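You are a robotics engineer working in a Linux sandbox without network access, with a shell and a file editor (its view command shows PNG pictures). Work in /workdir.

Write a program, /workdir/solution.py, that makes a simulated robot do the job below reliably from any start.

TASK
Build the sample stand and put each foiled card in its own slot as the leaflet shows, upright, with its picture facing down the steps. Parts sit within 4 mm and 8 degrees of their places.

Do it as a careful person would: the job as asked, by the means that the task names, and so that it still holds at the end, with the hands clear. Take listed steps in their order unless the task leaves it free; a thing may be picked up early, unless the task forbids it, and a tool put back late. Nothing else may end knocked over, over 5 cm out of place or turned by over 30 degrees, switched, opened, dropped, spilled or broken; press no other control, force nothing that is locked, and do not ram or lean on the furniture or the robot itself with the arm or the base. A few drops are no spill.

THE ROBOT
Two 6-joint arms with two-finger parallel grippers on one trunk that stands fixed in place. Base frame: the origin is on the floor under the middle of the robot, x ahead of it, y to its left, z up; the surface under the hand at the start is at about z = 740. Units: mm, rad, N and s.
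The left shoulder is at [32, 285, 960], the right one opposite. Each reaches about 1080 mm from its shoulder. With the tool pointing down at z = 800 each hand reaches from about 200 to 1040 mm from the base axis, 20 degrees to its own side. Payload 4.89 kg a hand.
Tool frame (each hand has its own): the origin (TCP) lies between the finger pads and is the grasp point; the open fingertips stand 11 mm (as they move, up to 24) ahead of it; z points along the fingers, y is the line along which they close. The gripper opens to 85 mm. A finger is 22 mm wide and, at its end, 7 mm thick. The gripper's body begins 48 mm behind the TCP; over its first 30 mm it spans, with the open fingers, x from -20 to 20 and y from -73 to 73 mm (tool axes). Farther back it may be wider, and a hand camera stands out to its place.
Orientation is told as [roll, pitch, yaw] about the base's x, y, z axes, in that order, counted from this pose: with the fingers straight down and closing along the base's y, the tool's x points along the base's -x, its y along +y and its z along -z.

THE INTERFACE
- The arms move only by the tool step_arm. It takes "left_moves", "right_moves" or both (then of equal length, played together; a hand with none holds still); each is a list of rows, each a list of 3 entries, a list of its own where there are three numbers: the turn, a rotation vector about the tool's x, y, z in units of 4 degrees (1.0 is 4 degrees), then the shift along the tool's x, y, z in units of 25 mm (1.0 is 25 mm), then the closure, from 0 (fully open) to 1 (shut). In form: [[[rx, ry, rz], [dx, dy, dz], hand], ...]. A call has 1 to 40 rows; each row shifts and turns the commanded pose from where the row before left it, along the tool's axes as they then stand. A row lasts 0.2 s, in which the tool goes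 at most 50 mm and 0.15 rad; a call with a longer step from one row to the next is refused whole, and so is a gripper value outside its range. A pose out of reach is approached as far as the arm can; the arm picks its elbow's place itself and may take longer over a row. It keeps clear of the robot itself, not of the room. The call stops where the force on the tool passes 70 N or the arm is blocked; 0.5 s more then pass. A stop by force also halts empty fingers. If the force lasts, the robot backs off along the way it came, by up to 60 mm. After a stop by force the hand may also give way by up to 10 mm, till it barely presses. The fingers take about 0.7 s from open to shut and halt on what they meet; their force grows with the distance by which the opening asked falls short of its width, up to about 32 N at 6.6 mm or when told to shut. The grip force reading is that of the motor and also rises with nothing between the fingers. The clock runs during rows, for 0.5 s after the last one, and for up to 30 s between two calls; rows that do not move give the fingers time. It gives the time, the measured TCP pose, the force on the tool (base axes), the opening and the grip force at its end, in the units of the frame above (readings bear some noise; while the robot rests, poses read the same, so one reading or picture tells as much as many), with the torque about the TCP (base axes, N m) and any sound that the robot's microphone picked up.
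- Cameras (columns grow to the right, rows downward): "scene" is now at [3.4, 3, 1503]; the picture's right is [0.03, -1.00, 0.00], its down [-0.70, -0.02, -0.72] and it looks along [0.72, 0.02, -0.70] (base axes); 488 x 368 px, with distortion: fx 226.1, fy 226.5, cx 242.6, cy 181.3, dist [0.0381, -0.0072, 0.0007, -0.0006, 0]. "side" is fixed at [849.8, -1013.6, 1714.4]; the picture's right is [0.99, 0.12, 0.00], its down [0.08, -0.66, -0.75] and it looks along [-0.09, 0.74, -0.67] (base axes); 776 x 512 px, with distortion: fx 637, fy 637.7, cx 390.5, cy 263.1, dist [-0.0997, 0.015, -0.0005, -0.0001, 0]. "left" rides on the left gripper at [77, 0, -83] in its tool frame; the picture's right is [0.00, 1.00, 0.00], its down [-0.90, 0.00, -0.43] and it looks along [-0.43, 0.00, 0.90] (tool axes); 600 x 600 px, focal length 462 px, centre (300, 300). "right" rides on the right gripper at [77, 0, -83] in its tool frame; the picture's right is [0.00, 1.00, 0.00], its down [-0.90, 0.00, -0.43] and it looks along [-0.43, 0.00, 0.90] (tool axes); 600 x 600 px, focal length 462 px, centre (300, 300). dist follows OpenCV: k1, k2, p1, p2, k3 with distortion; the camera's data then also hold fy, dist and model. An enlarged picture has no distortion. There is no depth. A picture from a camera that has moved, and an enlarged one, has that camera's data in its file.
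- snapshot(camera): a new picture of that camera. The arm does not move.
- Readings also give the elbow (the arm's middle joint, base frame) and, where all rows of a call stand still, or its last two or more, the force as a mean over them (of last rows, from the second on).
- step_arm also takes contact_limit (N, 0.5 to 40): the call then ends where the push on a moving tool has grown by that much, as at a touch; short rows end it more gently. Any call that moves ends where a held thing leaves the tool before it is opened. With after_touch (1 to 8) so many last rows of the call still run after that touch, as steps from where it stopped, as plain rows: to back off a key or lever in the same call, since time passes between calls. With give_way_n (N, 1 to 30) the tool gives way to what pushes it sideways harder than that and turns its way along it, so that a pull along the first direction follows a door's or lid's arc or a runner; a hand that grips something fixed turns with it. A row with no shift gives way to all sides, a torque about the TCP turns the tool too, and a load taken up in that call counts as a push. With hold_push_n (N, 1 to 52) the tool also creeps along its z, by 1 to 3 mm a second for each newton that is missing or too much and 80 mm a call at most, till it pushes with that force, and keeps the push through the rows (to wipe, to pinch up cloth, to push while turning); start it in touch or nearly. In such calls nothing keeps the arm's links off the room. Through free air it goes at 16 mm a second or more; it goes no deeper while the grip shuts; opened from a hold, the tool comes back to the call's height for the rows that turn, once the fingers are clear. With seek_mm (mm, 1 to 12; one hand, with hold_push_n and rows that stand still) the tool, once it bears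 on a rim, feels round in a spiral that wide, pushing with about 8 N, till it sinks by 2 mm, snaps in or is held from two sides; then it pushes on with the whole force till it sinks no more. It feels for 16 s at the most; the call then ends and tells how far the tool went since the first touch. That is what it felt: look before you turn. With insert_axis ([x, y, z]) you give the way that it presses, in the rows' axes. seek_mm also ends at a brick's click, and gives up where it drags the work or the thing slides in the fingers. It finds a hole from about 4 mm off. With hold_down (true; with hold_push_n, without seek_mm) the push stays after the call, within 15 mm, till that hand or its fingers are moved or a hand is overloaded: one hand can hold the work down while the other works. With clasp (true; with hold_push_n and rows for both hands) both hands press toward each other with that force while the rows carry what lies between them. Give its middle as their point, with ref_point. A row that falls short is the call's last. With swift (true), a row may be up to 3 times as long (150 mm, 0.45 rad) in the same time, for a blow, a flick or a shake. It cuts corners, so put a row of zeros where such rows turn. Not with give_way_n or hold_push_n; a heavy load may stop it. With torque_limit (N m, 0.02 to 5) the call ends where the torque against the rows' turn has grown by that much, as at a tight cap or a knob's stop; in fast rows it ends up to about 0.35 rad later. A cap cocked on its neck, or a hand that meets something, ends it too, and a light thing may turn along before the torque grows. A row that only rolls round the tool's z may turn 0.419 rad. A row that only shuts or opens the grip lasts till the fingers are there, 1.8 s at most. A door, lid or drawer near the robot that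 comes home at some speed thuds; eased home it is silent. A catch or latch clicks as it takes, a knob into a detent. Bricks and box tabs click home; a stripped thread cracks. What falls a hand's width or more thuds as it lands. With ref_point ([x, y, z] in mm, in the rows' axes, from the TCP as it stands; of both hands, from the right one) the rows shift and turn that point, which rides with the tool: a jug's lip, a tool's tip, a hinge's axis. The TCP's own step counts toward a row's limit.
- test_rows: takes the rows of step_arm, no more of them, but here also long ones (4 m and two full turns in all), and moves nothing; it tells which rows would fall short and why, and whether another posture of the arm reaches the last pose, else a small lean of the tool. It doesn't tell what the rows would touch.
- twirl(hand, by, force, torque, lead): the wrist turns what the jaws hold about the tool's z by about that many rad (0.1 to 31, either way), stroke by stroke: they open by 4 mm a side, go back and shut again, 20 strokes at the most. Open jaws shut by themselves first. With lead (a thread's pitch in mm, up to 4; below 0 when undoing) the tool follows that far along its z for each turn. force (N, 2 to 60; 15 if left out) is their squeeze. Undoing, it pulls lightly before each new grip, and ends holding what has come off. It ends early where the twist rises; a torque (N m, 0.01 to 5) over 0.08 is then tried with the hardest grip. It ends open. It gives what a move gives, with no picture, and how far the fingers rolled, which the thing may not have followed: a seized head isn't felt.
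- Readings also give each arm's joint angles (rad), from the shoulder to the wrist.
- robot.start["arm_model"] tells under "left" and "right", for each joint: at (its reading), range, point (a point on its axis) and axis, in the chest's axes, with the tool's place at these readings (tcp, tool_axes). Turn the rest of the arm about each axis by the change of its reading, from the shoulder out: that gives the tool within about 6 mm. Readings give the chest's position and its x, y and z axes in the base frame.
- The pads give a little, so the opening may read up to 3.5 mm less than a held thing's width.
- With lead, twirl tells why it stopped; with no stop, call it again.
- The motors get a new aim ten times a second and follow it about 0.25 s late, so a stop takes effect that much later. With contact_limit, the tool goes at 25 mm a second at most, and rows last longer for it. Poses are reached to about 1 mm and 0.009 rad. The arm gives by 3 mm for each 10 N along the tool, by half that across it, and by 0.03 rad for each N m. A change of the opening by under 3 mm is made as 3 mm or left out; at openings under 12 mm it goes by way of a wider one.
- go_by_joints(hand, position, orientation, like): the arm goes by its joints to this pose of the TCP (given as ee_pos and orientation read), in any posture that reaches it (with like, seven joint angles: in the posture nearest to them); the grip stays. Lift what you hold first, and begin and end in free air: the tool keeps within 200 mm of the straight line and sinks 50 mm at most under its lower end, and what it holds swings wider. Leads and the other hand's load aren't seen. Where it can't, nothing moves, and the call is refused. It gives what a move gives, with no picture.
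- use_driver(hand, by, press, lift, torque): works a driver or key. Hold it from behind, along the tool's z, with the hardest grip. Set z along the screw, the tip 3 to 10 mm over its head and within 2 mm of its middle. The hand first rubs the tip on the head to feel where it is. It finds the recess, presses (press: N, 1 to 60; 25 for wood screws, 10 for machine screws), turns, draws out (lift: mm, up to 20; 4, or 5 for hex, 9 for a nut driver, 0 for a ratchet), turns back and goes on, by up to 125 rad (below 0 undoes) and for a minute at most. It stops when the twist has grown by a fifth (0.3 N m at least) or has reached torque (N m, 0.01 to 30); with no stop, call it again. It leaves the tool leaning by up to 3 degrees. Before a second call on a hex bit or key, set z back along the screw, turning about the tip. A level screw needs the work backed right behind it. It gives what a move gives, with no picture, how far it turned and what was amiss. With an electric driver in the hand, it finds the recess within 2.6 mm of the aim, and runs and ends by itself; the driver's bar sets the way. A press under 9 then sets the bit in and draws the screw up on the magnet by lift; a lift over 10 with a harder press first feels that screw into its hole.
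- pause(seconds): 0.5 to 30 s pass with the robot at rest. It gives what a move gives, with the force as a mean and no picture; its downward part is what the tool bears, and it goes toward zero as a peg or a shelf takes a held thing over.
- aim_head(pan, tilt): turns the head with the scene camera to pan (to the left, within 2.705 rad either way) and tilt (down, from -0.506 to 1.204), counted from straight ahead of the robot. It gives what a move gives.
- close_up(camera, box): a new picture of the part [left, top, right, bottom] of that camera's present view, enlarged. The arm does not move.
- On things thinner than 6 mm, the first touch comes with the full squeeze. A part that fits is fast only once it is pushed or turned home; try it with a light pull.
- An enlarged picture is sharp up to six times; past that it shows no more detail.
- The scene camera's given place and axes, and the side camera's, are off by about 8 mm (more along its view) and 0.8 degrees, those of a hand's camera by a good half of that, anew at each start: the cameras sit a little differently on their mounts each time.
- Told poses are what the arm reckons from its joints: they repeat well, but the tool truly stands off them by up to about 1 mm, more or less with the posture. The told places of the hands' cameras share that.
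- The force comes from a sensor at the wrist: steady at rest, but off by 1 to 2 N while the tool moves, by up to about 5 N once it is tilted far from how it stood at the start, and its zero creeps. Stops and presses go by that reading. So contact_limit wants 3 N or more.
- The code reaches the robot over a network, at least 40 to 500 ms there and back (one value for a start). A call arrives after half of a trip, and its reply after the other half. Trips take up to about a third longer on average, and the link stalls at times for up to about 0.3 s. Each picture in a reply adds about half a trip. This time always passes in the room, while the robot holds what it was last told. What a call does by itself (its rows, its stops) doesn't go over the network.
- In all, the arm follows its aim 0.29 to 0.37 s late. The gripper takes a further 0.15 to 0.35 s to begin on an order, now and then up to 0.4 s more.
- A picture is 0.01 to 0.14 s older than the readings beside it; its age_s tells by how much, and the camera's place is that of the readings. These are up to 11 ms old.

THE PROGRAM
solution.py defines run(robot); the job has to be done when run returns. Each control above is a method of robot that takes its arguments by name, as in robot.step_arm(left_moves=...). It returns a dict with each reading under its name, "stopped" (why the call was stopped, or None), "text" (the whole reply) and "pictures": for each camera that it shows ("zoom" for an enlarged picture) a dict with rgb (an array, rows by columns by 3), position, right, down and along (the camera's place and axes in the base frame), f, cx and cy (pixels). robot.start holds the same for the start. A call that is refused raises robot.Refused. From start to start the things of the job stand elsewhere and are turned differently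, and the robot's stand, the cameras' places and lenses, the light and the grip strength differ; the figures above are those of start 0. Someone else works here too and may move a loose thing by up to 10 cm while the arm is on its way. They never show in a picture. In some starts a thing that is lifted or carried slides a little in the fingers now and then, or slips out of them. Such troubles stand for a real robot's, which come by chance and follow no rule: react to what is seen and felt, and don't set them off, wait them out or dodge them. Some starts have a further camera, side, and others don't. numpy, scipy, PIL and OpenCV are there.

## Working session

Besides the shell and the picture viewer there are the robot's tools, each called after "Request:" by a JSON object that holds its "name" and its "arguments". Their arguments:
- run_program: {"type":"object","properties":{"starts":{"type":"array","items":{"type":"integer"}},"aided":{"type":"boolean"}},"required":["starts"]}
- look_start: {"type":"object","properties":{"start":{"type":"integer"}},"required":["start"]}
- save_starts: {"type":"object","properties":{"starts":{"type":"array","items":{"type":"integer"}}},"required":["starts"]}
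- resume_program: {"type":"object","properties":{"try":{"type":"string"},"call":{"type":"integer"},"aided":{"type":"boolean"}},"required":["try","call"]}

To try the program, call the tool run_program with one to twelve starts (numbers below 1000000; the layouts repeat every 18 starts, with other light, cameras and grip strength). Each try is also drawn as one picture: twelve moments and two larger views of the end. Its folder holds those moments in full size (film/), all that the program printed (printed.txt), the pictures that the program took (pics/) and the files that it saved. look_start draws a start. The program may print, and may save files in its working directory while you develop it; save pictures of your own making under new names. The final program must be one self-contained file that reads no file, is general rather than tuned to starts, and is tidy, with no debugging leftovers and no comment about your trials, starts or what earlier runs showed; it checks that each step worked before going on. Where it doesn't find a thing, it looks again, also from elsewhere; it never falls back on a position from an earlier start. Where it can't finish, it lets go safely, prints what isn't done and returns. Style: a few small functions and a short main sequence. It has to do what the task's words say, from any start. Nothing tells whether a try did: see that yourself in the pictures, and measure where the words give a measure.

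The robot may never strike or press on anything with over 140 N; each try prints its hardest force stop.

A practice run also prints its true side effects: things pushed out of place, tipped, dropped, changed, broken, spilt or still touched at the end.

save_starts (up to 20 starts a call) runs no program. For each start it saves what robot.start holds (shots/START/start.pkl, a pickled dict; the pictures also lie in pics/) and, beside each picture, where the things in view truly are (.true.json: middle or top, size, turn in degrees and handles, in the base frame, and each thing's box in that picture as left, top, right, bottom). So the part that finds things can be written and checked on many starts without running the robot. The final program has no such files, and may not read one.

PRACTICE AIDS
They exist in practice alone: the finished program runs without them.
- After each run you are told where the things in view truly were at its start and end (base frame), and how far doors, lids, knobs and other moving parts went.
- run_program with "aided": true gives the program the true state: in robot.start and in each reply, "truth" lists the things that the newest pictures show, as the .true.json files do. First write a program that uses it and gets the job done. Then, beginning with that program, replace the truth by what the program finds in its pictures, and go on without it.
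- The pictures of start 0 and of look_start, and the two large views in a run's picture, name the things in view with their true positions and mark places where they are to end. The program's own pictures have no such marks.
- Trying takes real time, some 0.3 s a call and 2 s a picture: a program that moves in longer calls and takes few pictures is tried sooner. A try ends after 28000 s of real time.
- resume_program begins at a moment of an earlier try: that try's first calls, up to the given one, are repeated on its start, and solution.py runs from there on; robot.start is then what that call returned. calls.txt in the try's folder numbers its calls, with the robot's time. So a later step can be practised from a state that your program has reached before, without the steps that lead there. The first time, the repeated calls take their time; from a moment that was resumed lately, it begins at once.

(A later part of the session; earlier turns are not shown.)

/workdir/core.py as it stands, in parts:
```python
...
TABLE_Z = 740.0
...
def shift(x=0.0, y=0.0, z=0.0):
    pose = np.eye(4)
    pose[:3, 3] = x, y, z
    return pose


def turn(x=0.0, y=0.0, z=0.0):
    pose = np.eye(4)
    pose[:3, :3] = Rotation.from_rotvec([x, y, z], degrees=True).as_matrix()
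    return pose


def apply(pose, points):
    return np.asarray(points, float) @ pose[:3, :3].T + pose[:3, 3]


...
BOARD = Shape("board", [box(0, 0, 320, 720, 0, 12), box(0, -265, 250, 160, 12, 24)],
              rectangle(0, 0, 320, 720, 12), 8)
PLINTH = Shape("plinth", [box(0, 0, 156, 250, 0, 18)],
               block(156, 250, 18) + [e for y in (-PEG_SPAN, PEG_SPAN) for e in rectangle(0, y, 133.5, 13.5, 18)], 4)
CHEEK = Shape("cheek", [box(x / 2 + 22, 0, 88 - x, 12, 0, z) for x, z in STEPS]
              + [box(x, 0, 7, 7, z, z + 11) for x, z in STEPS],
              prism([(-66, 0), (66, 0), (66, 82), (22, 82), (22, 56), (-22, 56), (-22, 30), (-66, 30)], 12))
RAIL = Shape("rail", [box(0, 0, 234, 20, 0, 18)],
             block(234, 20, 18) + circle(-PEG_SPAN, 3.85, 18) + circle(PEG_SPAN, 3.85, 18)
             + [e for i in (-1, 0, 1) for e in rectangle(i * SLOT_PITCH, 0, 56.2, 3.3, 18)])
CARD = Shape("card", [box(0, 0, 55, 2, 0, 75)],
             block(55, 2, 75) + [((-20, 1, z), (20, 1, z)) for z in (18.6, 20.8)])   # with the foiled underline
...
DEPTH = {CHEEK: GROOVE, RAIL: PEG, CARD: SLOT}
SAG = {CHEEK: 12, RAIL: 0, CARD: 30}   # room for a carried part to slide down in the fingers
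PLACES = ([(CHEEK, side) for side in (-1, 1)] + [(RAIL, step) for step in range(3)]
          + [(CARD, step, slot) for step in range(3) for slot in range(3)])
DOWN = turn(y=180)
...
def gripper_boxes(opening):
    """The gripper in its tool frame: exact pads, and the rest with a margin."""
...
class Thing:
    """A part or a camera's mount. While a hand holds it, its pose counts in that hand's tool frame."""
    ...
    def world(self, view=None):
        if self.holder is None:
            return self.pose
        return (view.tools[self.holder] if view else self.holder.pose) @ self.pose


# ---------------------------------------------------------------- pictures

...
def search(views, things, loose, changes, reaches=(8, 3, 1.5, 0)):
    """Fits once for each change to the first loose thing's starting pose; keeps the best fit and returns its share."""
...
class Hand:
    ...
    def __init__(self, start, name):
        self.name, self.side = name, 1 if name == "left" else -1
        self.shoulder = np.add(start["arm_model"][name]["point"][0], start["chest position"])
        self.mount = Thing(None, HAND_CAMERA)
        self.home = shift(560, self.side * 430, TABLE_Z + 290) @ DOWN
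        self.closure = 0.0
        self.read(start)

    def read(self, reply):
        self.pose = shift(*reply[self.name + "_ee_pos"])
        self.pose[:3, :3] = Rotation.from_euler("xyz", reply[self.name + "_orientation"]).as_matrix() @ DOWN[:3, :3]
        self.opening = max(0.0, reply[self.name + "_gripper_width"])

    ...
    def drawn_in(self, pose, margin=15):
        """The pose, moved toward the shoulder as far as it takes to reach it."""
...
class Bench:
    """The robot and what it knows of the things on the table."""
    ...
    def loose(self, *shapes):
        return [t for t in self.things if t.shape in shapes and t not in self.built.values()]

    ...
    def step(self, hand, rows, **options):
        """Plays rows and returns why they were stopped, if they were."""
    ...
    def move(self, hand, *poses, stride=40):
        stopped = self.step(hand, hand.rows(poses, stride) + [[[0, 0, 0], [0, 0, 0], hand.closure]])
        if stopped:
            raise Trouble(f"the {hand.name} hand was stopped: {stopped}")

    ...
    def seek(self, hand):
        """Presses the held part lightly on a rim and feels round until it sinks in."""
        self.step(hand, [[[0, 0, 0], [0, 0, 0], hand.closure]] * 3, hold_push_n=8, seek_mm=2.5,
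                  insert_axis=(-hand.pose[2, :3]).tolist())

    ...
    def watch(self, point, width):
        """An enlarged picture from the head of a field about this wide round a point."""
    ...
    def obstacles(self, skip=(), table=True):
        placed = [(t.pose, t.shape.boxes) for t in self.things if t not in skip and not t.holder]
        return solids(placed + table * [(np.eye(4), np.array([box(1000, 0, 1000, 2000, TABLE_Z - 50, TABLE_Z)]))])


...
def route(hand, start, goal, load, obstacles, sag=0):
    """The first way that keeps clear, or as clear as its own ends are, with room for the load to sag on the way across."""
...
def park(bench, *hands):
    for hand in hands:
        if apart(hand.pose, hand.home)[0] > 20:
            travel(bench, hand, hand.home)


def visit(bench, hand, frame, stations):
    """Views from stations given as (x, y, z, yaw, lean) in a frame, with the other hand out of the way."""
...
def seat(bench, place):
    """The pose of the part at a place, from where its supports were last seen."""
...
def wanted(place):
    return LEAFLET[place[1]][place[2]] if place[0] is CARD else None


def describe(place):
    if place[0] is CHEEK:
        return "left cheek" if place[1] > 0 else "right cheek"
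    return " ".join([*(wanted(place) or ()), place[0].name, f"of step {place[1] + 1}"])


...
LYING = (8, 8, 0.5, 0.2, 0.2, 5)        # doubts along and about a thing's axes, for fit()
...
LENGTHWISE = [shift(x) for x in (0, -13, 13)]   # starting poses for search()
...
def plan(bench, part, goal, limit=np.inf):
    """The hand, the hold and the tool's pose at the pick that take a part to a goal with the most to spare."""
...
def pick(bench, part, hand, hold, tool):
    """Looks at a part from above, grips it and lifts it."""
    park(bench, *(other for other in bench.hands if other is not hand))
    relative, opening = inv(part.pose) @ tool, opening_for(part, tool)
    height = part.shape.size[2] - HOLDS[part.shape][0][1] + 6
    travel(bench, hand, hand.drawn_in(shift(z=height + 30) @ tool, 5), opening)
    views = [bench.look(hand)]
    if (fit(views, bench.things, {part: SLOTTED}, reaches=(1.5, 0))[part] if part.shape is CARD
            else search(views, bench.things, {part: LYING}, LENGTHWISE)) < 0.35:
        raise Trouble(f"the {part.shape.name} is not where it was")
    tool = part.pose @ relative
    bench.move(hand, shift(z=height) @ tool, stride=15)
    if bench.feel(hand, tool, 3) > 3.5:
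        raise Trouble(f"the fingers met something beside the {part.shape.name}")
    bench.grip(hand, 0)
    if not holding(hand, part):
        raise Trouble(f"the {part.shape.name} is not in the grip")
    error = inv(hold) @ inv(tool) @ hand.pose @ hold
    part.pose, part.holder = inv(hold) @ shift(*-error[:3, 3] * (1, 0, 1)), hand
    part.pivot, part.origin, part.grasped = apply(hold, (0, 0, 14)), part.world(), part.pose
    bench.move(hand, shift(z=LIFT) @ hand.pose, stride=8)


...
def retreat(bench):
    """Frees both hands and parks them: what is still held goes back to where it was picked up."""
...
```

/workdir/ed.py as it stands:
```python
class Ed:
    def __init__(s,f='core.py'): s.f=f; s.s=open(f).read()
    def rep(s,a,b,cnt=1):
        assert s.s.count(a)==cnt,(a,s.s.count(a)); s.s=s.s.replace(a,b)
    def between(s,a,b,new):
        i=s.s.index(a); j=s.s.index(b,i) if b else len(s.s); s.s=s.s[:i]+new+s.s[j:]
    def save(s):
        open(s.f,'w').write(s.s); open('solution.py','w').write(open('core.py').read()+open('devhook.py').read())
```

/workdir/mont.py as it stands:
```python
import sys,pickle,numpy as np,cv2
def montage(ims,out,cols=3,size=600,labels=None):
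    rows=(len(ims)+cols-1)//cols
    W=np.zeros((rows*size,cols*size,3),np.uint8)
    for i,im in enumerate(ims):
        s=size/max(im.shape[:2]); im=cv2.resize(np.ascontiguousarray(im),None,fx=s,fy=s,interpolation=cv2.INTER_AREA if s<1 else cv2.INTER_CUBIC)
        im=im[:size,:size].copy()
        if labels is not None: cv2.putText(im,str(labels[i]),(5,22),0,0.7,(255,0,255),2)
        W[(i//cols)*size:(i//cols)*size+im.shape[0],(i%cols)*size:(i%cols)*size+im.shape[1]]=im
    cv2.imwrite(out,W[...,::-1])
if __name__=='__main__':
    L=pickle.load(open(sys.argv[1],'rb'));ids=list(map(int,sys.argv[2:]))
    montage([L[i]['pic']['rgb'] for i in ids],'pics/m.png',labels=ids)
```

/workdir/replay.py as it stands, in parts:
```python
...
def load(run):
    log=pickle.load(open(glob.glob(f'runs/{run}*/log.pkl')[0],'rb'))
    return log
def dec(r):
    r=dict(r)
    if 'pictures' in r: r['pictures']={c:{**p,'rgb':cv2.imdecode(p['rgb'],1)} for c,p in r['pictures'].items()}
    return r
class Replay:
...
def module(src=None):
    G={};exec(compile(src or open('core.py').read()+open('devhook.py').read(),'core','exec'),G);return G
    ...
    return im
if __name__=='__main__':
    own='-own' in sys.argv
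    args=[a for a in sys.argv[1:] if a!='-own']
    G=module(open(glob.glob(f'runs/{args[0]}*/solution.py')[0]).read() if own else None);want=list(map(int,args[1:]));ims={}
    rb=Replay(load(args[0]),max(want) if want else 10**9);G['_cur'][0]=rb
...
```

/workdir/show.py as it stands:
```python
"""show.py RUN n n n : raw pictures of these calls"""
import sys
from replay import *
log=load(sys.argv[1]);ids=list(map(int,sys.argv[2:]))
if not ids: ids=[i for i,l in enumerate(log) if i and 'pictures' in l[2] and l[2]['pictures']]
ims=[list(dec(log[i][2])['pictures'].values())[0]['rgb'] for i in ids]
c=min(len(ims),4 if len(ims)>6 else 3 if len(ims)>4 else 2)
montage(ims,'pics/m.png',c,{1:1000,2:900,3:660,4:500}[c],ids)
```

```bash
cd /workdir && python3 - <<'E'
from ed import Ed
e=Ed()
e.rep('''SAG = {CHEEK: 12, RAIL: 0, CARD: 30}   # room for a carried part to slide down in the fingers
''','''SAG = {CHEEK: 12, RAIL: 0, CARD: 30}   # room for a carried part to slide down in the fingers
SEEN = {CHEEK: 0.5, RAIL: 0.62, CARD: 0.38}   # the least share of its edges by which a part counts as seen
''')
e.rep('''search(views, bench.things, {part: LYING}, LENGTHWISE)) < 0.35:''','''search(views, bench.things, {part: LYING}, LENGTHWISE)) < SEEN[part.shape]:''')
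e.rep('seek_mm=2.5','seek_mm=1.5')
e.save()
E
cat > mkstate.py <<'E'
"""mkstate.py RUN N [exp file]: solution.py that resumes with the bench state after call N"""
import sys,base64,io,contextlib
from replay import *
def state(run,N):
    d=glob.glob(f'runs/{run}*')[0]
    G=module(open(d+'/solution.py').read());log=load(run)
    off=G.get('_OFFSET',0)
    rb=Replay(log,N-off);G['_cur'][0]=rb;B=[]
    init=G['Bench'].__init__
    def grab(s,r): init(s,r);B.append(s)
    G['Bench'].__init__=grab
    with contextlib.redirect_stdout(io.StringIO()):
        try:G['_run'](rb)
        except End:pass
    b=B[0];assert len(rb.log)-1==N-off,len(rb.log)
    T=lambda t:dict(shape=t.shape.name,pose=t.pose,holder=t.holder.name if t.holder else None,pivot=t.pivot,label=t.label,origin=t.origin,grasped=t.grasped)
    st=log[0][2];sc={k:v for k,v in st['pictures']['scene'].items() if k!='rgb'};sc['shape']=dec(st)['pictures']['scene']['rgb'].shape
    return dict(N=N,things=[T(t) for t in b.things],built={(p[0].name,*p[1:]):b.things.index(t) for p,t in b.built.items()},head=b.head,
        mounts=[h.mount.pose for h in b.hands],closures=[h.closure for h in b.hands],scene=sc,start={k:st[k] for k in('arm_model','chest position')})
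if __name__=='__main__':
    import os
    f=f'states/{sys.argv[1]}_{sys.argv[2]}.pkl';os.makedirs('states',exist_ok=True)
    if not os.path.exists(f): pickle.dump(state(sys.argv[1],int(sys.argv[2])),open(f,'wb'))
    s=pickle.load(open(f,'rb'))
    print('built',list(s['built']),'held',[t['shape'] for t in s['things'] if t['holder']])
    src=open('core.py').read()+open('devhook.py').read()+'\n_STATE = _pickle.loads(%r)\n_OFFSET = %d\n'%(pickle.dumps(s),s['N'])+open('resumehook.py').read()
    if len(sys.argv)>3: src+=open(sys.argv[3]).read()
    open('solution.py','w').write(src)
E
cat > resumehook.py <<'E'
_init = Bench.__init__
def _resume(self, robot):
    sc = dict(_STATE['scene']); sc['rgb'] = np.zeros(sc.pop('shape'), np.uint8)
    robot.start = {**robot.start, **_STATE['start'], 'pictures': {'scene': sc}}
    _init(self, robot)
    shapes = {s.name: s for s in (BOARD, PLINTH, CHEEK, RAIL, CARD)}
    for d in _STATE['things']:
        t = Thing(shapes[d['shape']], d['pose'], getattr(self, d['holder']) if d['holder'] else None)
        t.pivot, t.label, t.origin, t.grasped = d['pivot'], d['label'], d['origin'], d['grasped']
        self.things.append(t)
    self.board, self.plinth = self.things[:2]
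    self.built = {(shapes[p[0]], *p[1:]): self.things[i] for p, i in _STATE['built'].items()}
    self.head, self.surveyed = _STATE['head'], True
    for h, m, c in zip(self.hands, _STATE['mounts'], _STATE['closures']): h.mount.pose, h.closure = m, c
Bench.__init__ = _resume
E
for r in 2017 2018 2019 2020 2021 2022 2023; do echo == $r; grep -B1 SEATED runs/012_start$r/printed.txt | grep -oE '^   #[0-9]+' | head -14 | tr -d '\n'; echo; grep 'SURVEY board' runs/012_start$r/printed.txt; done
```

```text
== 2017
   #48   #72   #94   #116   #138   #161   #183   #205   #227   #261   #283   #305   #327   #361
SURVEY board None [802.72  24.79 739.02] [ 0.04 -0.   -0.13]
== 2018
   #48   #72   #94   #116   #139   #161   #183   #205   #227   #249   #271   #293   #315   #337
SURVEY board None [852.93 -24.77 739.26] [-0.03 -0.01  0.  ]
== 2019
   #48   #70   #92   #114   #137   #159   #181   #203   #225   #247   #269   #291   #313   #335
SURVEY board None [803.19 -25.22 739.56] [ 0.01  0.01 -0.01]
== 2020
   #48   #70   #92   #114   #136   #159   #181   #204   #239   #261   #283   #305   #328   #363
SURVEY board None [803.09  75.02 739.26] [ 0.03  0.03 -0.01]
== 2021
   #50   #72   #94   #117   #140   #163   #185   #207   #229   #251   #273   #295   #317   #339
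SURVEY board None [803.24 -25.1  739.72] [-0.03  0.02 -0.01]
== 2022
   #48   #71   #93   #116   #151   #173   #195   #217   #239   #261   #283   #297   #307   #317
SURVEY board None [803.1  -74.84 739.19] [ 0.01  0.02 -0.01]
== 2023
   #49   #87   #133   #155   #177   #200   #222   #244   #266   #288   #310   #332   #354   #376
SURVEY board None [802.81 -24.86 739.48] [ 0.05  0.02 -0.  ]
```

```bash
cd /workdir && python3 - <<'E'
from ed import Ed
s=open('mkstate.py').read()
i=s.index("if __name__")
s=s[:i]+'''def cached(run,N):
    import os
    f=f'states/{run}_{N}.pkl';os.makedirs('states',exist_ok=True)
    if not os.path.exists(f): pickle.dump(state(run,int(N)),open(f,'wb'))
    return pickle.load(open(f,'rb'))
if __name__=='__main__':
    S=[cached(*a.split(':')) for a in sys.argv[1:] if ':' in a]
    for s in S: print(s['N'],'t',s['t'],'built',len(s['built']),'held',[t['shape'] for t in s['things'] if t['holder']])
    src=open('core.py').read()+open('devhook.py').read()+'\\n_STATES = _pickle.loads(%r)\\n'%pickle.dumps(S)+open('resumehook.py').read()
    for a in sys.argv[1:]:
        if a.endswith('.py'): src+=open(a).read()
    open('solution.py','w').write(src)
'''
s=s.replace("off=G.get('_OFFSET',0)","off=G['_pick_state'](log[0][2])['N'] if '_STATES' in G else 0")
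s=s.replace("return dict(N=N,","return dict(N=N,t=rb.log[-1][2]['t'],at=np.r_[b.left.pose[:3,3],b.right.pose[:3,3]],")
s=s.replace("st=log[0][2];sc={k:v for k,v in st['pictures']['scene'].items() if k!='rgb'};sc['shape']=dec(st)['pictures']['scene']['rgb'].shape","st=rb.start;sc={k:v for k,v in st['pictures']['scene'].items() if k!='rgb'};sc['shape']=st['pictures']['scene']['rgb'].shape")
open('mkstate.py','w').write(s)
s=open('resumehook.py').read()
s=s.replace("def _resume(self, robot):\n","def _pick_state(start):\n    return min(_STATES, key=lambda s: norm(s['at'] - np.r_[start['left_ee_pos'], start['right_ee_pos']]) + 0.1 * abs(s['t'] - start['t']))\ndef _resume(self, robot):\n    _STATE = _pick_state(robot.start); print('RESUMED', _STATE['N'], _STATE['t'], robot.start['t'])\n")
open('resumehook.py','w').write(s)
E
cat > exp_drop.py <<'E'
def _round(bench, point):
    hand = bench.left if point[1] > 0 else bench.right
    st = [(*apply(turn(z=yaw), (-110, 0, 220)), yaw, 15) for yaw in (-100, 0, 100)] + [(0, 0, 220, 0, -15)]
    views = visit(bench, hand, shift(point[0], point[1], TABLE_Z + 12), st)
    park(bench, *bench.hands)
    return views + [bench.watch(np.r_[point[:2], TABLE_Z + 40], 450)]
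def _drop(bench, place, rng):
    parts = [part for part in bench.loose(place[0]) if part.label == wanted(place)]
    part = min(parts, key=lambda each: each.pose[0, 3])
    way = plan(bench, part, seat(bench, place)); hand = way[0]
    pick(bench, part, *way)
    def above(height): return shift(z=DEPTH[part.shape] + height) @ seat(bench, place) @ inv(part.pose)
    back, sag = above(0)[:2, 0], SAG[part.shape]
    goal = hand.drawn_in(shift(*40 * back / norm(back)) @ above(40 + sag / 2), 5)
    load = [(np.eye(4), gripper_boxes(hand.opening)), (part.pose, part.shape.boxes)]
    rows = hand.rows(route(hand, hand.pose, goal, load, bench.obstacles(), sag), 40)
    k = int(rng.integers(2, min(len(rows), 13)))
    hand.closure = 1 - (hand.opening + 12) / 85
    rows = rows[:k + 3]
    for r in rows[k:]: r[2] = hand.closure
    bench.step(hand, rows)
    point = part.world()[:3, 3]
    bench.things.remove(part)
    bench.move(hand, hand.drawn_in(shift(z=40) @ hand.pose))
    print('DROP', describe(place), 'row', k, 'at', point, 'call', len(_cur[0].log) - 1)
    _DROPS.append((place, point, _round(bench, point), list(bench.things)))
_DROPS = []
def build(bench):
    rng = np.random.default_rng(int(bench.left.pose[0, 3] + bench.right.pose[1, 3] * 7 + 5000))
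    todo = bench.todo()
    if todo[0][0] is not CARD: todo = [p for p in todo if p[0] is todo[0][0]]
    for place in todo[:3]:
        try: _drop(bench, place, rng)
        except Trouble as t: print('TROUBLE', t); retreat(bench)
E
python3 mkstate.py 012_start2021:140 012_start2019:203 012_start2022:239 012_start2018:271 exp_drop.py
```

```text
Traceback (most recent call last):
  File "/workdir/mkstate.py", line 26, in <module>
    S=[cached(*a.split(':')) for a in sys.argv[1:] if ':' in a]
       ~~~~~~^^^^^^^^^^^^^^^
  File "/workdir/mkstate.py", line 23, in cached
    if not os.path.exists(f): pickle.dump(state(run,int(N)),open(f,'wb'))
                                          ~~~~~^^^^^^^^^^^^
  File "/workdir/mkstate.py", line 18, in state
    return dict(N=N,t=rb.log[-1][2]['t'],at=np.r_[b.left.pose[:3,3],b.right.pose[:3,3]],things=[T(t) for t in b.things],built={(p[0].name,*p[1:]):b.things.index(t) for p,t in b.built.items()},head=b.head,
                      ~~~~~~~~~~~~~^^^^^
KeyError: 't'
```

```bash
cd /workdir && rm -f states/*; sed -i "s/t=rb.log\[-1\]\[2\]\['t'\]/t=[l[2]['t'] for l in rb.log if 't' in l[2]][-1]/" mkstate.py && python3 - <<'E'
from replay import *
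log=load('012_start2021')
for i in range(138,144): print(i,log[i][0],list(log[i][2].keys()))
E
```

```text
138 step_arm ['stopped', 'text', 't', 'left_ee_pos', 'left_orientation', 'left_contact_force', 'left_torque', 'left_gripper_width', 'left_gripper_force', 'left_joint angles', 'left_elbow', 'right_ee_pos', 'right_orientation', 'right_contact_force', 'right_torque', 'right_gripper_width', 'right_gripper_force', 'right_joint angles', 'right_elbow', "left joints allow a turn about the tool's z of", 'chest position', 'chest axes', 'head pan, tilt', 'pictures']
139 snapshot ['stopped', 'text', 'taken', 'pictures']
140 close_up ['stopped', 'text', '6.03 times; it has an f, cx and cy of its own', 'pictures']
141 step_arm ['stopped', 'text', 't', 'left_ee_pos', 'left_orientation', 'left_contact_force', 'left_mean force', 'left_torque', 'left_gripper_width', 'left_gripper_force', 'left_joint angles', 'left_elbow', 'right_ee_pos', 'right_orientation', 'right_contact_force', 'right_mean force', 'right_torque', 'right_gripper_width', 'right_gripper_force', 'right_joint angles', 'right_elbow', "left joints allow a turn about the tool's z of", 'chest position', 'chest axes', 'head pan, tilt', 'pictures']
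142 step_arm ['stopped', 'text', 't', 'left_ee_pos', 'left_orientation', 'left_contact_force', 'left_torque', 'left_gripper_width', 'left_gripper_force', 'left_joint angles', 'left_elbow', 'right_ee_pos', 'right_orientation', 'right_contact_force', 'right_torque', 'right_gripper_width', 'right_gripper_force', 'right_joint angles', 'right_elbow', "right joints allow a turn about the tool's z of", 'chest position', 'chest axes', 'head pan, tilt', 'pictures']
143 snapshot ['stopped', 'text', 'taken', 'pictures']
```

```bash
cd /workdir && python3 mkstate.py 012_start2021:141 012_start2019:204 012_start2022:240 012_start2018:272 exp_drop.py
```

```text
141 t 294.3 built 5 held []
204 t 400.5 built 8 held []
240 t 475.5 built 9 held []
272 t 547.9 built 11 held []
```

Request:
{"name": "resume_program", "arguments": {"try": "012_start2021", "call": 141, "aided": true}}

```text
start 2021: the program ran to its end; ended at 425 s after 54 calls; force stops 0; side effects: none; picture: runs/013_start2021/film.png
truly, at the start (base frame, mm): stepped cheek middle [720.0, 305.0, 798.0], turned -90.0 degrees; stepped cheek middle [886.0, 305.0, 798.0], turned -90.0 degrees; card rail middle [908.0, 264.0, 761.0], turned 174.0 degrees; flower sample middle [753.0, -333.0, 789.0], turned -90.0 degrees; star sample middle [853.0, -247.0, 789.0], turned -90.0 degrees; wreath sample middle [703.0, -247.0, 789.0], turned -90.0 degrees; card rail middle [803.0, 185.0, 761.0], turned 0.0 degrees; star sample middle [803.0, -333.0, 789.0], turned -90.0 degrees; wreath sample middle [903.0, -247.0, 789.0], turned -90.0 degrees; flower sample middle [703.0, -333.0, 789.0], turned -90.0 degrees; card rail middle [803.0, 130.0, 761.0], turned 0.0 degrees; wreath sample middle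 [803.0, -247.0, 789.0], turned -90.0 degrees; flower sample middle [753.0, -247.0, 789.0], turned -90.0 degrees; star sample middle [853.0, -333.0, 789.0], turned -90.0 degrees; stand plinth middle [813.0, -45.0, 761.0], turned -90.0 degrees; work board middle [803.0, -25.0, 752.0], turned -90.0 degrees
truly, at the end (base frame, mm): stepped cheek middle [813.0, -150.0, 806.0], turned -90.0 degrees; stepped cheek middle [813.0, 60.0, 806.0], turned -90.0 degrees; card rail middle [857.0, -45.0, 851.0], turned 90.0 degrees; flower sample middle [770.0, -214.0, 801.0], turned -90.0 degrees; star sample middle [723.0, -94.0, 767.0], turned -93.0 degrees; wreath sample middle [703.0, -260.0, 797.0], turned -90.0 degrees; card rail middle [770.0, -45.0, 799.0], turned 90.0 degrees; star sample middle [803.0, -333.0, 789.0], turned -90.0 degrees; wreath sample middle [903.0, -247.0, 789.0], turned -90.0 degrees; flower sample middle [703.0, -334.0, 790.0], turned -90.0 degrees; card rail middle [813.0, -45.0, 825.0], turned 90.0 degrees; wreath sample middle [803.0, -247.0, 789.0], turned -90.0 degrees; flower sample middle [753.0, -247.0, 789.0], turned -90.0 degrees; star sample middle [853.0, -333.0, 789.0], turned -90.0 degrees; folded blue t-shirt middle [824.0, 475.0, 771.0], turned -89.0 degrees; folded blue t-shirt middle [823.0, 466.0, 750.0], turned -91.0 degrees
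th') [ 702.22 -247.17  753.16] right tool z [-0.01 -0.   -1.  ] x [ 0.01 -1.    0.  ] hold [-0.    0.   42.82] spare 251 134
   #38 fit(1 views) card 0.73 d=-0.32 0.26 0.05 0.68 0.03 -0.26
   #40 feel went [  1.7   0.1 -63.2] left 1.25 F [0.2, -0.9, -0.1] T [0.12, 0.02, 0.0] 
   #41 grip 0 -> 2.4  38.2 N  F [0.5, -1.0, 0.1]
   #43 heard: thud
DROP black wreath card of step 1 row 2 at [ 703.79 -173.29  863.79] call 44
The stand is built and all nine cards are in their slots.



                                                                                                                                                                                                                                                                                                                                                                                                                                                                                                                                                                                                                                                                                                                                                                                                                                                                                                                                                                                                                                                                                                                                                                                                                                                                                                                                                                                                                                                                                                                                                                                                                                                                                                                                                                                                                                                                                                                                                                                              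                                                                                  
cpu 2.3 calls 55
```

```bash
cd /workdir && grep DROP runs/013_start2021/printed.txt; python3 - <<'E'
from replay import *
log=load('013_start2021')
ids=[i for i,l in enumerate(log) if l[0] in('snapshot','close_up')];print(ids)
print(log[ids[-1]][2]['truth'] if len(str(log[ids[-1]][2]['truth']))<200 else str(log[ids[-1]][2]['truth'])[:1500])
E
python3 show.py 013_start2021 46 48 50 52 54
```

```text
DROP cream flower card of step 1 row 10 at [ 770.72 -163.45  863.86] call 8
DROP blue star card of step 1 row 10 at [768.92 -85.09 863.24] call 26
DROP black wreath card of step 1 row 2 at [ 703.79 -173.29  863.79] call 44
[2, 10, 12, 14, 16, 18, 20, 28, 30, 32, 34, 36, 38, 46, 48, 50, 52, 54]
[{'name': 'stepped cheek', 'centre': [813.0, -150.0, 806.0], 'size': [12.0, 132.0, 93.0], 'yaw': -90.0, 'tilt': 0, 'foot_top_z': [760.0, 853.0]}, {'name': 'stepped cheek', 'centre': [813.0, 60.0, 806.0], 'size': [12.0, 132.0, 93.0], 'yaw': -90.0, 'tilt': 0, 'foot_top_z': [760.0, 853.0]}, {'name': 'card rail', 'centre': [857.0, -45.0, 851.0], 'size': [234.0, 20.0, 18.0], 'yaw': 90.0, 'tilt': 0, 'foot_top_z': [842.0, 860.0]}, {'name': 'flower sample', 'centre': [770.0, -214.0, 801.0], 'size': [55.0, 2.0, 75.0], 'yaw': -90.0, 'tilt': 0, 'foot_top_z': [764.0, 839.0]}, {'name': 'star sample', 'centre': [723.0, -94.0, 767.0], 'size': [55.0, 2.0, 75.0], 'yaw': -93.0, 'tilt': 110, 'foot_top_z': [752.0, 781.0]}, {'name': 'wreath sample', 'centre': [703.0, -260.0, 797.0], 'size': [55.0, 2.0, 75.0], 'yaw': -90.0, 'tilt': 51, 'foot_top_z': [752.0, 842.0]}, {'name': 'card rail', 'centre': [770.0, -45.0, 799.0], 'size': [234.0, 20.0, 18.0], 'yaw': 90.0, 'tilt': 0, 'foot_top_z': [790.0, 808.0]}, {'name': 'star sample',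 'centre': [803.0, -333.0, 789.0], 'size': [55.0, 2.0, 75.0], 'yaw': -90.0, 'tilt': 0, 'foot_top_z': [752.0, 827.0]}, {'name': 'wreath sample', 'centre': [903.0, -247.0, 789.0], 'size': [55.0, 2.0, 75.0], 'yaw': -90.0, 'tilt': 0, 'foot_top_z': [752.0, 827.0]}, {'name': 'flower sample', 'centre': [703.0, -334.0, 790.0], 'size': [55.0, 2.0, 75.0], 'yaw': -90.0, 'tilt': 0, 'foot_top_z': [752.0, 827.0]}, {'name': 'card rail', 'centre': [813.0, -45.0, 825.0], 'size': [234.0, 20.0, 
```

View /workdir/pics/m.png

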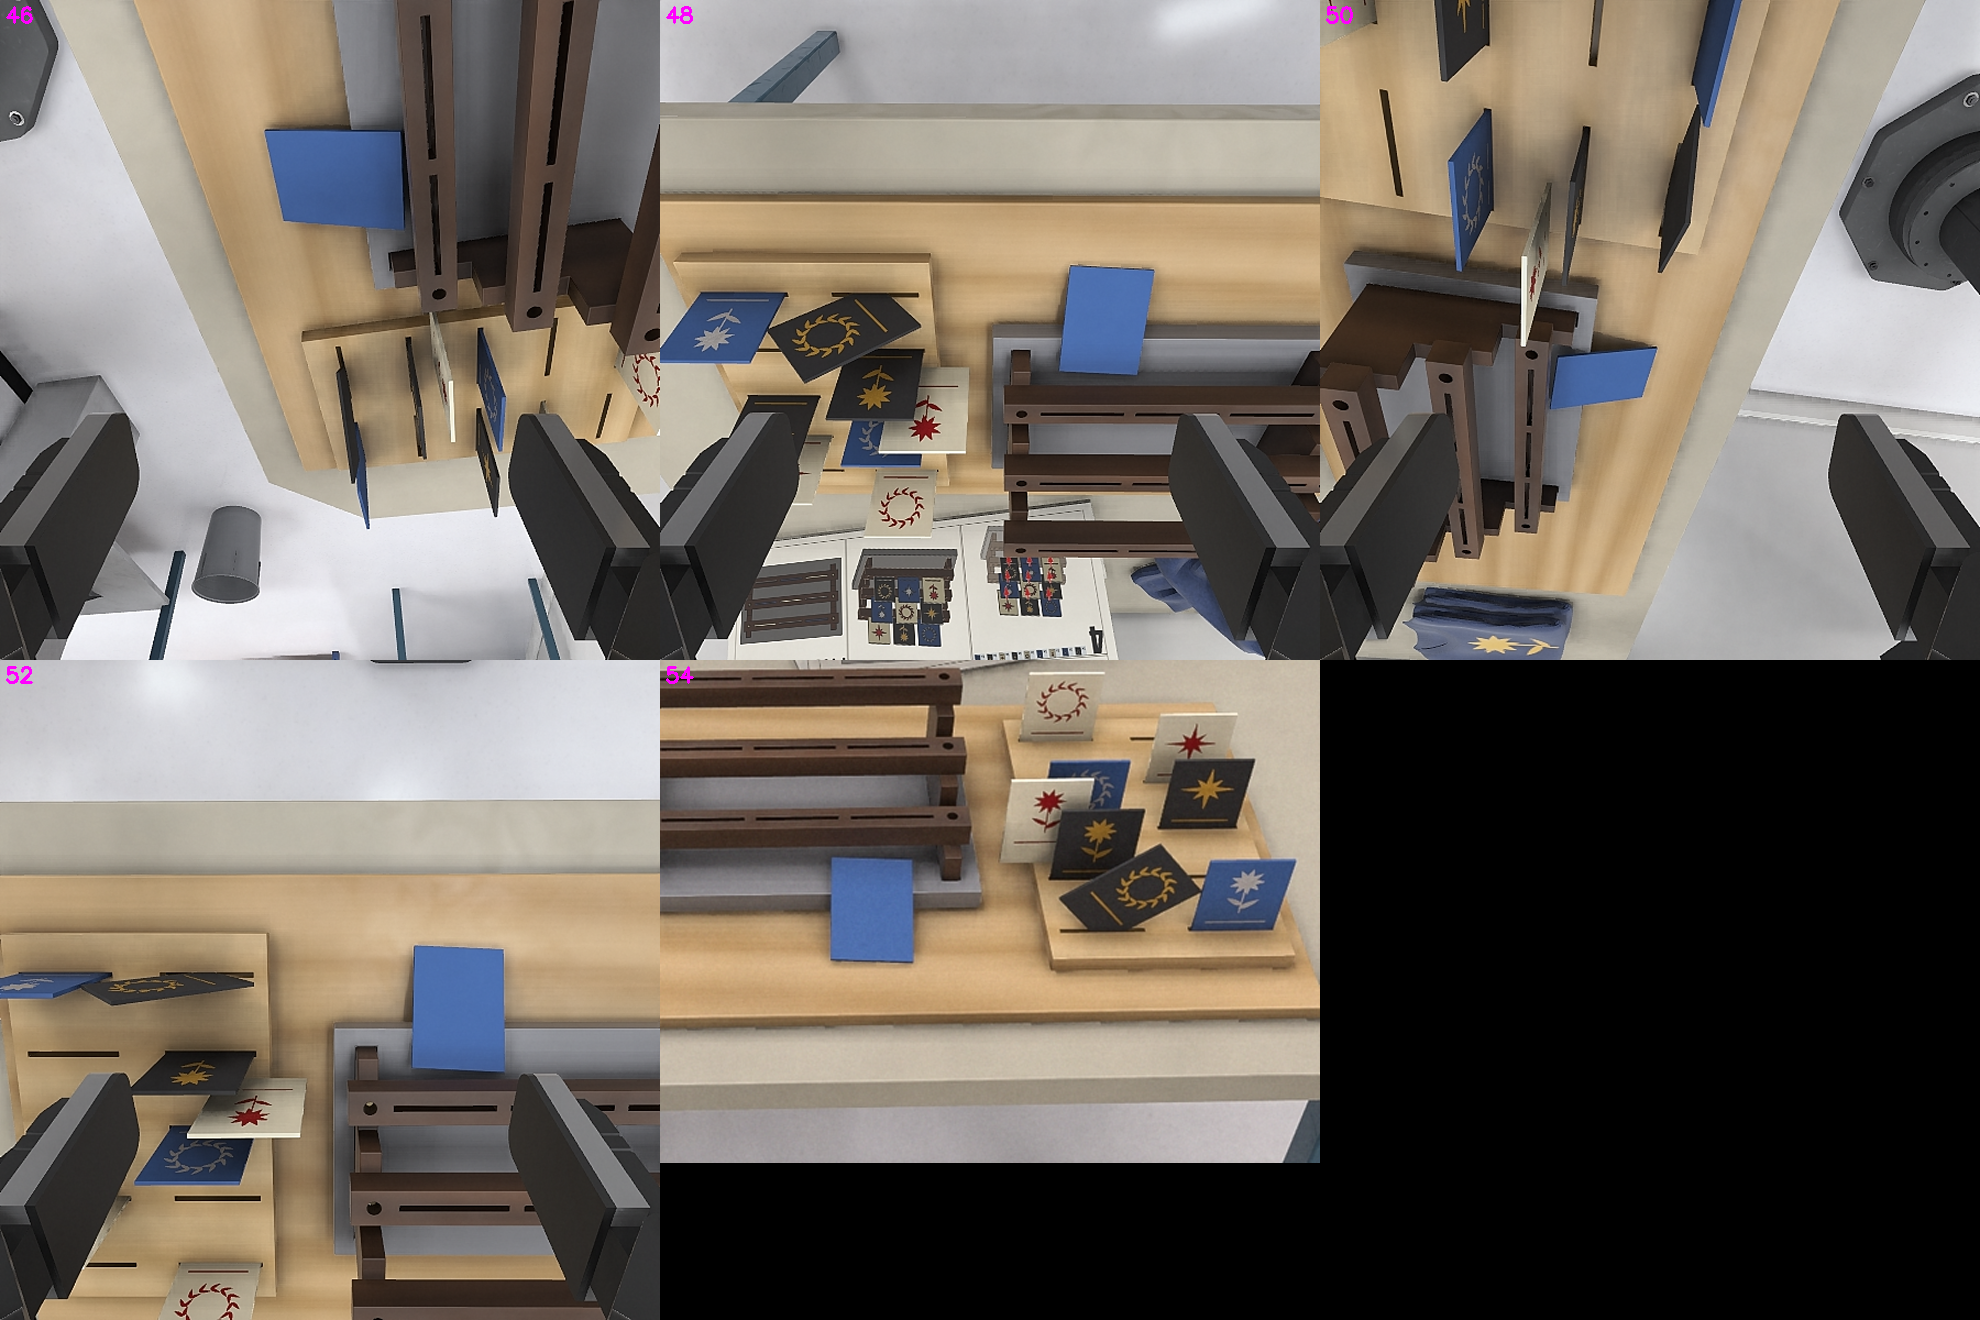

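Request:
{"name": "resume_program", "arguments": {"try": "012_start2019", "call": 204, "aided": true}}

```text
start 2019: the program ran to its end; ended at 530 s after 54 calls; force stops 0; side effects: none; picture: runs/014_start2019/film.png
truly, at the start (base frame, mm): stepped cheek middle [720.0, 305.0, 798.0], turned -90.0 degrees; stepped cheek middle [886.0, 305.0, 798.0], turned -90.0 degrees; card rail middle [803.0, 240.0, 761.0], turned 0.0 degrees; flower sample middle [753.0, -333.0, 789.0], turned -90.0 degrees; star sample middle [853.0, -247.0, 789.0], turned -90.0 degrees; wreath sample middle [703.0, -247.0, 789.0], turned -90.0 degrees; card rail middle [803.0, 185.0, 761.0], turned 0.0 degrees; star sample middle [803.0, -333.0, 789.0], turned -90.0 degrees; wreath sample middle [903.0, -247.0, 789.0], turned -90.0 degrees; flower sample middle [703.0, -333.0, 789.0], turned -90.0 degrees; card rail middle [657.0, 28.0, 761.0], turned -78.0 degrees; wreath sample middle [803.0, -247.0, 789.0], turned -90.0 degrees; flower sample middle [753.0, -247.0, 789.0], turned -90.0 degrees; star sample middle [853.0, -333.0, 789.0], turned -90.0 degrees; stand plinth middle [813.0, -45.0, 761.0], turned -90.0 degrees
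truly, at the end (base frame, mm): stepped cheek middle [813.0, -150.0, 806.0], turned -90.0 degrees; stepped cheek middle [813.0, 60.0, 806.0], turned -90.0 degrees; card rail middle [813.0, -45.0, 825.0], turned -90.0 degrees; flower sample middle [769.0, 19.0, 833.0], turned -90.0 degrees; star sample middle [769.0, -44.0, 833.0], turned -90.0 degrees; wreath sample middle [769.0, -109.0, 833.0], turned -91.0 degrees; card rail middle [857.0, -45.0, 851.0], turned 90.0 degrees; star sample middle [808.0, -219.0, 791.0], turned -92.0 degrees; wreath sample middle [813.0, -135.0, 862.0], turned -90.0 degrees; flower sample middle [741.0, -297.0, 796.0], turned -81.0 degrees; card rail middle [769.0, -45.0, 799.0], turned -90.0 degrees; wreath sample middle [803.0, -247.0, 789.0], turned -90.0 degrees; flower sample middle [756.0, -247.0, 789.0], turned -90.0 degrees; star sample middle [853.0, -333.0, 789.0], turned -90.0 degrees; folded blue t-shirt middle [824.0, 475.0, 771.0], turned -89.0 degrees; folded blue t-shirt middle [823.0, 467.0, 750.0], turned -91.0 degrees
', 'flower') [ 702.64 -333.04  752.32] right tool z [-0.01  0.   -1.  ] x [-0. -1. -0.] hold [-0.    0.   42.82] spare 268 89
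   #38 fit(1 views) card 0.74 d=0.31 0.85 0.07 1.00 -0.00 0.09
   #40 feel went [  0.1   0.2 -62.9] left 0.44 F [0.6, -0.2, 0.1] T [0.01, 0.09, -0.01] 
   #41 grip 0 -> 2.3  35.4 N  F [2.8, -0.2, 0.0]
   #43 heard: thud
DROP blue flower card of step 2 row 3 at [ 743.79 -264.82  889.37] call 44
The stand is built and all nine cards are in their slots.



                                                                                                                                                                                                                                                                                                                                                                                                                                                                                                                                                                                                                                                                                                                                                                                                                                                                                                                                                                                                                                                                                                                                                                                                                                                                                                                                                                                                                                                                                                                                                                                                                                                                                                                                                                                                                                                                                                                                                                                                                                                                                
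cpu 2.9 calls 55
```

Request:
{"name": "resume_program", "arguments": {"try": "012_start2022", "call": 240, "aided": true}}

```text
start 2022: the program ran to its end; ended at 576 s after 42 calls; force stops 0; side effects: none; picture: runs/015_start2022/film.png
truly, at the start (base frame, mm): stepped cheek middle [720.0, 255.0, 798.0], turned -90.0 degrees; stepped cheek middle [886.0, 255.0, 798.0], turned -90.0 degrees; card rail middle [803.0, 190.0, 761.0], turned 0.0 degrees; flower sample middle [753.0, -383.0, 789.0], turned -90.0 degrees; star sample middle [853.0, -297.0, 789.0], turned -90.0 degrees; wreath sample middle [703.0, -297.0, 789.0], turned -90.0 degrees; card rail middle [821.0, 139.0, 761.0], turned 177.0 degrees; star sample middle [803.0, -383.0, 789.0], turned -90.0 degrees; wreath sample middle [903.0, -297.0, 789.0], turned -90.0 degrees; flower sample middle [703.0, -383.0, 789.0], turned -90.0 degrees; card rail middle [803.0, 80.0, 761.0], turned 0.0 degrees; wreath sample middle [803.0, -297.0, 789.0], turned -90.0 degrees; flower sample middle [753.0, -297.0, 789.0], turned -90.0 degrees; star sample middle [853.0, -383.0, 789.0], turned -90.0 degrees; work board middle [803.0, -75.0, 752.0], turned -90.0 degrees; stand plinth middle [813.0, -95.0, 761.0], turned -90.0 degrees
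truly, at the end (base frame, mm): stepped cheek middle [813.0, -200.0, 806.0], turned -90.0 degrees; stepped cheek middle [813.0, 10.0, 806.0], turned -90.0 degrees; card rail middle [770.0, -96.0, 799.0], turned 90.0 degrees; flower sample middle [770.0, -32.0, 833.0], turned -90.0 degrees; star sample middle [770.0, -95.0, 833.0], turned -90.0 degrees; wreath sample middle [770.0, -160.0, 833.0], turned -90.0 degrees; card rail middle [857.0, -96.0, 851.0], turned -90.0 degrees; star sample middle [813.0, -31.0, 859.0], turned -90.0 degrees; wreath sample middle [820.0, -278.0, 795.0], turned -90.0 degrees; flower sample middle [773.0, -301.0, 828.0], turned -87.0 degrees; card rail middle [814.0, -96.0, 825.0], turned 90.0 degrees; wreath sample middle [800.0, -297.0, 789.0], turned -90.0 degrees; flower sample middle [751.0, -297.0, 789.0], turned -90.0 degrees; star sample middle [853.0, -383.0, 789.0], turned -90.0 degrees; folded blue t-shirt middle [824.0, 425.0, 771.0], turned -89.0 degrees; folded blue t-shirt middle [823.0, 416.0, 750.0], turned -91.0 degrees
44.92  889.27] call 26
PLAN card ('blue', 'wreath') [ 802.28 -296.92  750.89] right tool z [-0.01  0.26 -0.97] x [ 0.   -0.97 -0.26] hold [-6.16  0.   44.59] spare 171 43
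   #38 fit(1 views) card 0.38 d=-0.48 -0.48 0.01 -0.36 0.00 0.42
   #40 STOP stopped in row 3 (right hand): touch
   #40 feel went [ 0.1 -0.8 -2. ] left 59.62 F [0.0, 0.2, 2.1] T [-0.08, 0.05, 0.03] 
TROUBLE the fingers met something beside the card
The stand is built and all nine cards are in their slots.



                                                                                                                                                                                                                                                                                                                                                                                                                                                                                                                                                                                                                                                                                                                                                                                                                                                                                                                                                                                                                                                                                                                                                                                                                                                                                                                                                                                                                                                                                                                                                                                                                                                                                                                                                                                                                                                                                                                                                                                                                                                                                
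cpu 2.4 calls 43
```

Request:
{"name": "resume_program", "arguments": {"try": "012_start2018", "call": 272, "aided": true}}

```text
start 2018: the program ran to its end; ended at 685 s after 54 calls; force stops 0; side effects: none; picture: runs/016_start2018/film.png
truly, at the start (base frame, mm): stepped cheek middle [770.0, 305.0, 798.0], turned -90.0 degrees; stepped cheek middle [936.0, 305.0, 798.0], turned -90.0 degrees; card rail middle [853.0, 240.0, 761.0], turned 0.0 degrees; flower sample middle [803.0, -333.0, 789.0], turned -90.0 degrees; star sample middle [903.0, -247.0, 789.0], turned -90.0 degrees; wreath sample middle [753.0, -247.0, 789.0], turned -90.0 degrees; card rail middle [804.0, 183.0, 761.0], turned -2.0 degrees; star sample middle [853.0, -333.0, 789.0], turned -90.0 degrees; wreath sample middle [953.0, -247.0, 789.0], turned -90.0 degrees; flower sample middle [753.0, -333.0, 789.0], turned -90.0 degrees; card rail middle [853.0, 130.0, 761.0], turned 0.0 degrees; wreath sample middle [853.0, -247.0, 789.0], turned -90.0 degrees; flower sample middle [803.0, -247.0, 789.0], turned -90.0 degrees; star sample middle [903.0, -333.0, 789.0], turned -90.0 degrees
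truly, at the end (base frame, mm): stepped cheek middle [863.0, -150.0, 806.0], turned -90.0 degrees; stepped cheek middle [863.0, 60.0, 806.0], turned -90.0 degrees; card rail middle [864.0, -45.0, 825.0], turned -90.0 degrees; flower sample middle [818.0, 19.0, 833.0], turned -90.0 degrees; star sample middle [823.0, -45.0, 833.0], turned -90.0 degrees; wreath sample middle [820.0, -109.0, 833.0], turned -90.0 degrees; card rail middle [820.0, -45.0, 799.0], turned -90.0 degrees; star sample middle [864.0, 19.0, 859.0], turned -90.0 degrees; wreath sample middle [863.0, -44.0, 859.0], turned -90.0 degrees; flower sample middle [864.0, -109.0, 859.0], turned -90.0 degrees; card rail middle [908.0, -46.0, 851.0], turned 90.0 degrees; wreath sample middle [908.0, -158.0, 897.0], turned -92.0 degrees; flower sample middle [887.0, -246.0, 765.0], turned -90.0 degrees; star sample middle [860.0, -435.0, 741.0], turned 90.0 degrees; folded blue t-shirt middle [874.0, 475.0, 771.0], turned -89.0 degrees; folded blue t-shirt middle [873.0, 467.0, 750.0], turned -91.0 degrees
star') [ 904.35 -333.4   751.48] right tool z [ 0.01  0.5  -0.87] x [ 0.   -0.87 -0.5 ] hold [-11.91   0.    44.63] spare 79 40
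   #38 fit(1 views) card 0.76 d=0.45 0.87 0.15 0.43 0.03 -0.15
   #40 feel went [ -0.3   0.4 -62.9] left 0.87 F [2.8, 0.7, -0.5] T [-0.07, 0.3, 0.21] 
   #41 grip 0 -> 2.4  19.8 N  F [2.4, 0.5, -0.1]
   #43 heard: thud
DROP cream star card of step 3 row 4 at [ 905.42 -254.33  915.52] call 44
The stand is built and all nine cards are in their slots.



                                                                                                                                                                                                                                                                                                                                                                                                                                                                                                                                                                                                                                                                                                                                                                                                                                                                                                                                                                                                                                                                                                                                                                                                                                                                                                                                                                                                                                                                                                                                                                                                                                                                                                                                                                                                                                                                                                                                                                                                                                                                                
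cpu 2.8 calls 55
```

```bash
cd /workdir && grep -h DROP runs/01[456]*/printed.txt; python3 - <<'E'
from replay import *
ims=[];lab=[]
for run,ids in (('014',(12,48,54)),('015',(12,30,36)),('016',(48,52,54))):
    log=load(run)
    for i in ids: ims.append(list(dec(log[i][2])['pictures'].values())[0]['rgb']);lab.append(run+':%d'%i)
montage(ims,'pics/m.png',3,600,lab)
E
```

```text
DROP black star card of step 2 row 7 at [ 808.48 -134.52  887.84] call 8
DROP cream wreath card of step 2 row 11 at [813.02 -84.06 888.61] call 26
DROP blue flower card of step 2 row 3 at [ 743.79 -264.82  889.37] call 44
DROP cream wreath card of step 2 row 6 at [ 812.79 -228.6   888.97] call 8
DROP blue flower card of step 2 row 6 at [ 785.78 -244.92  889.27] call 26
DROP blue wreath card of step 3 row 10 at [ 907.59 -105.58  915.75] call 8
DROP black flower card of step 3 row 4 at [ 892.24 -247.99  915.61] call 26
DROP cream star card of step 3 row 4 at [ 905.42 -254.33  915.52] call 44
```

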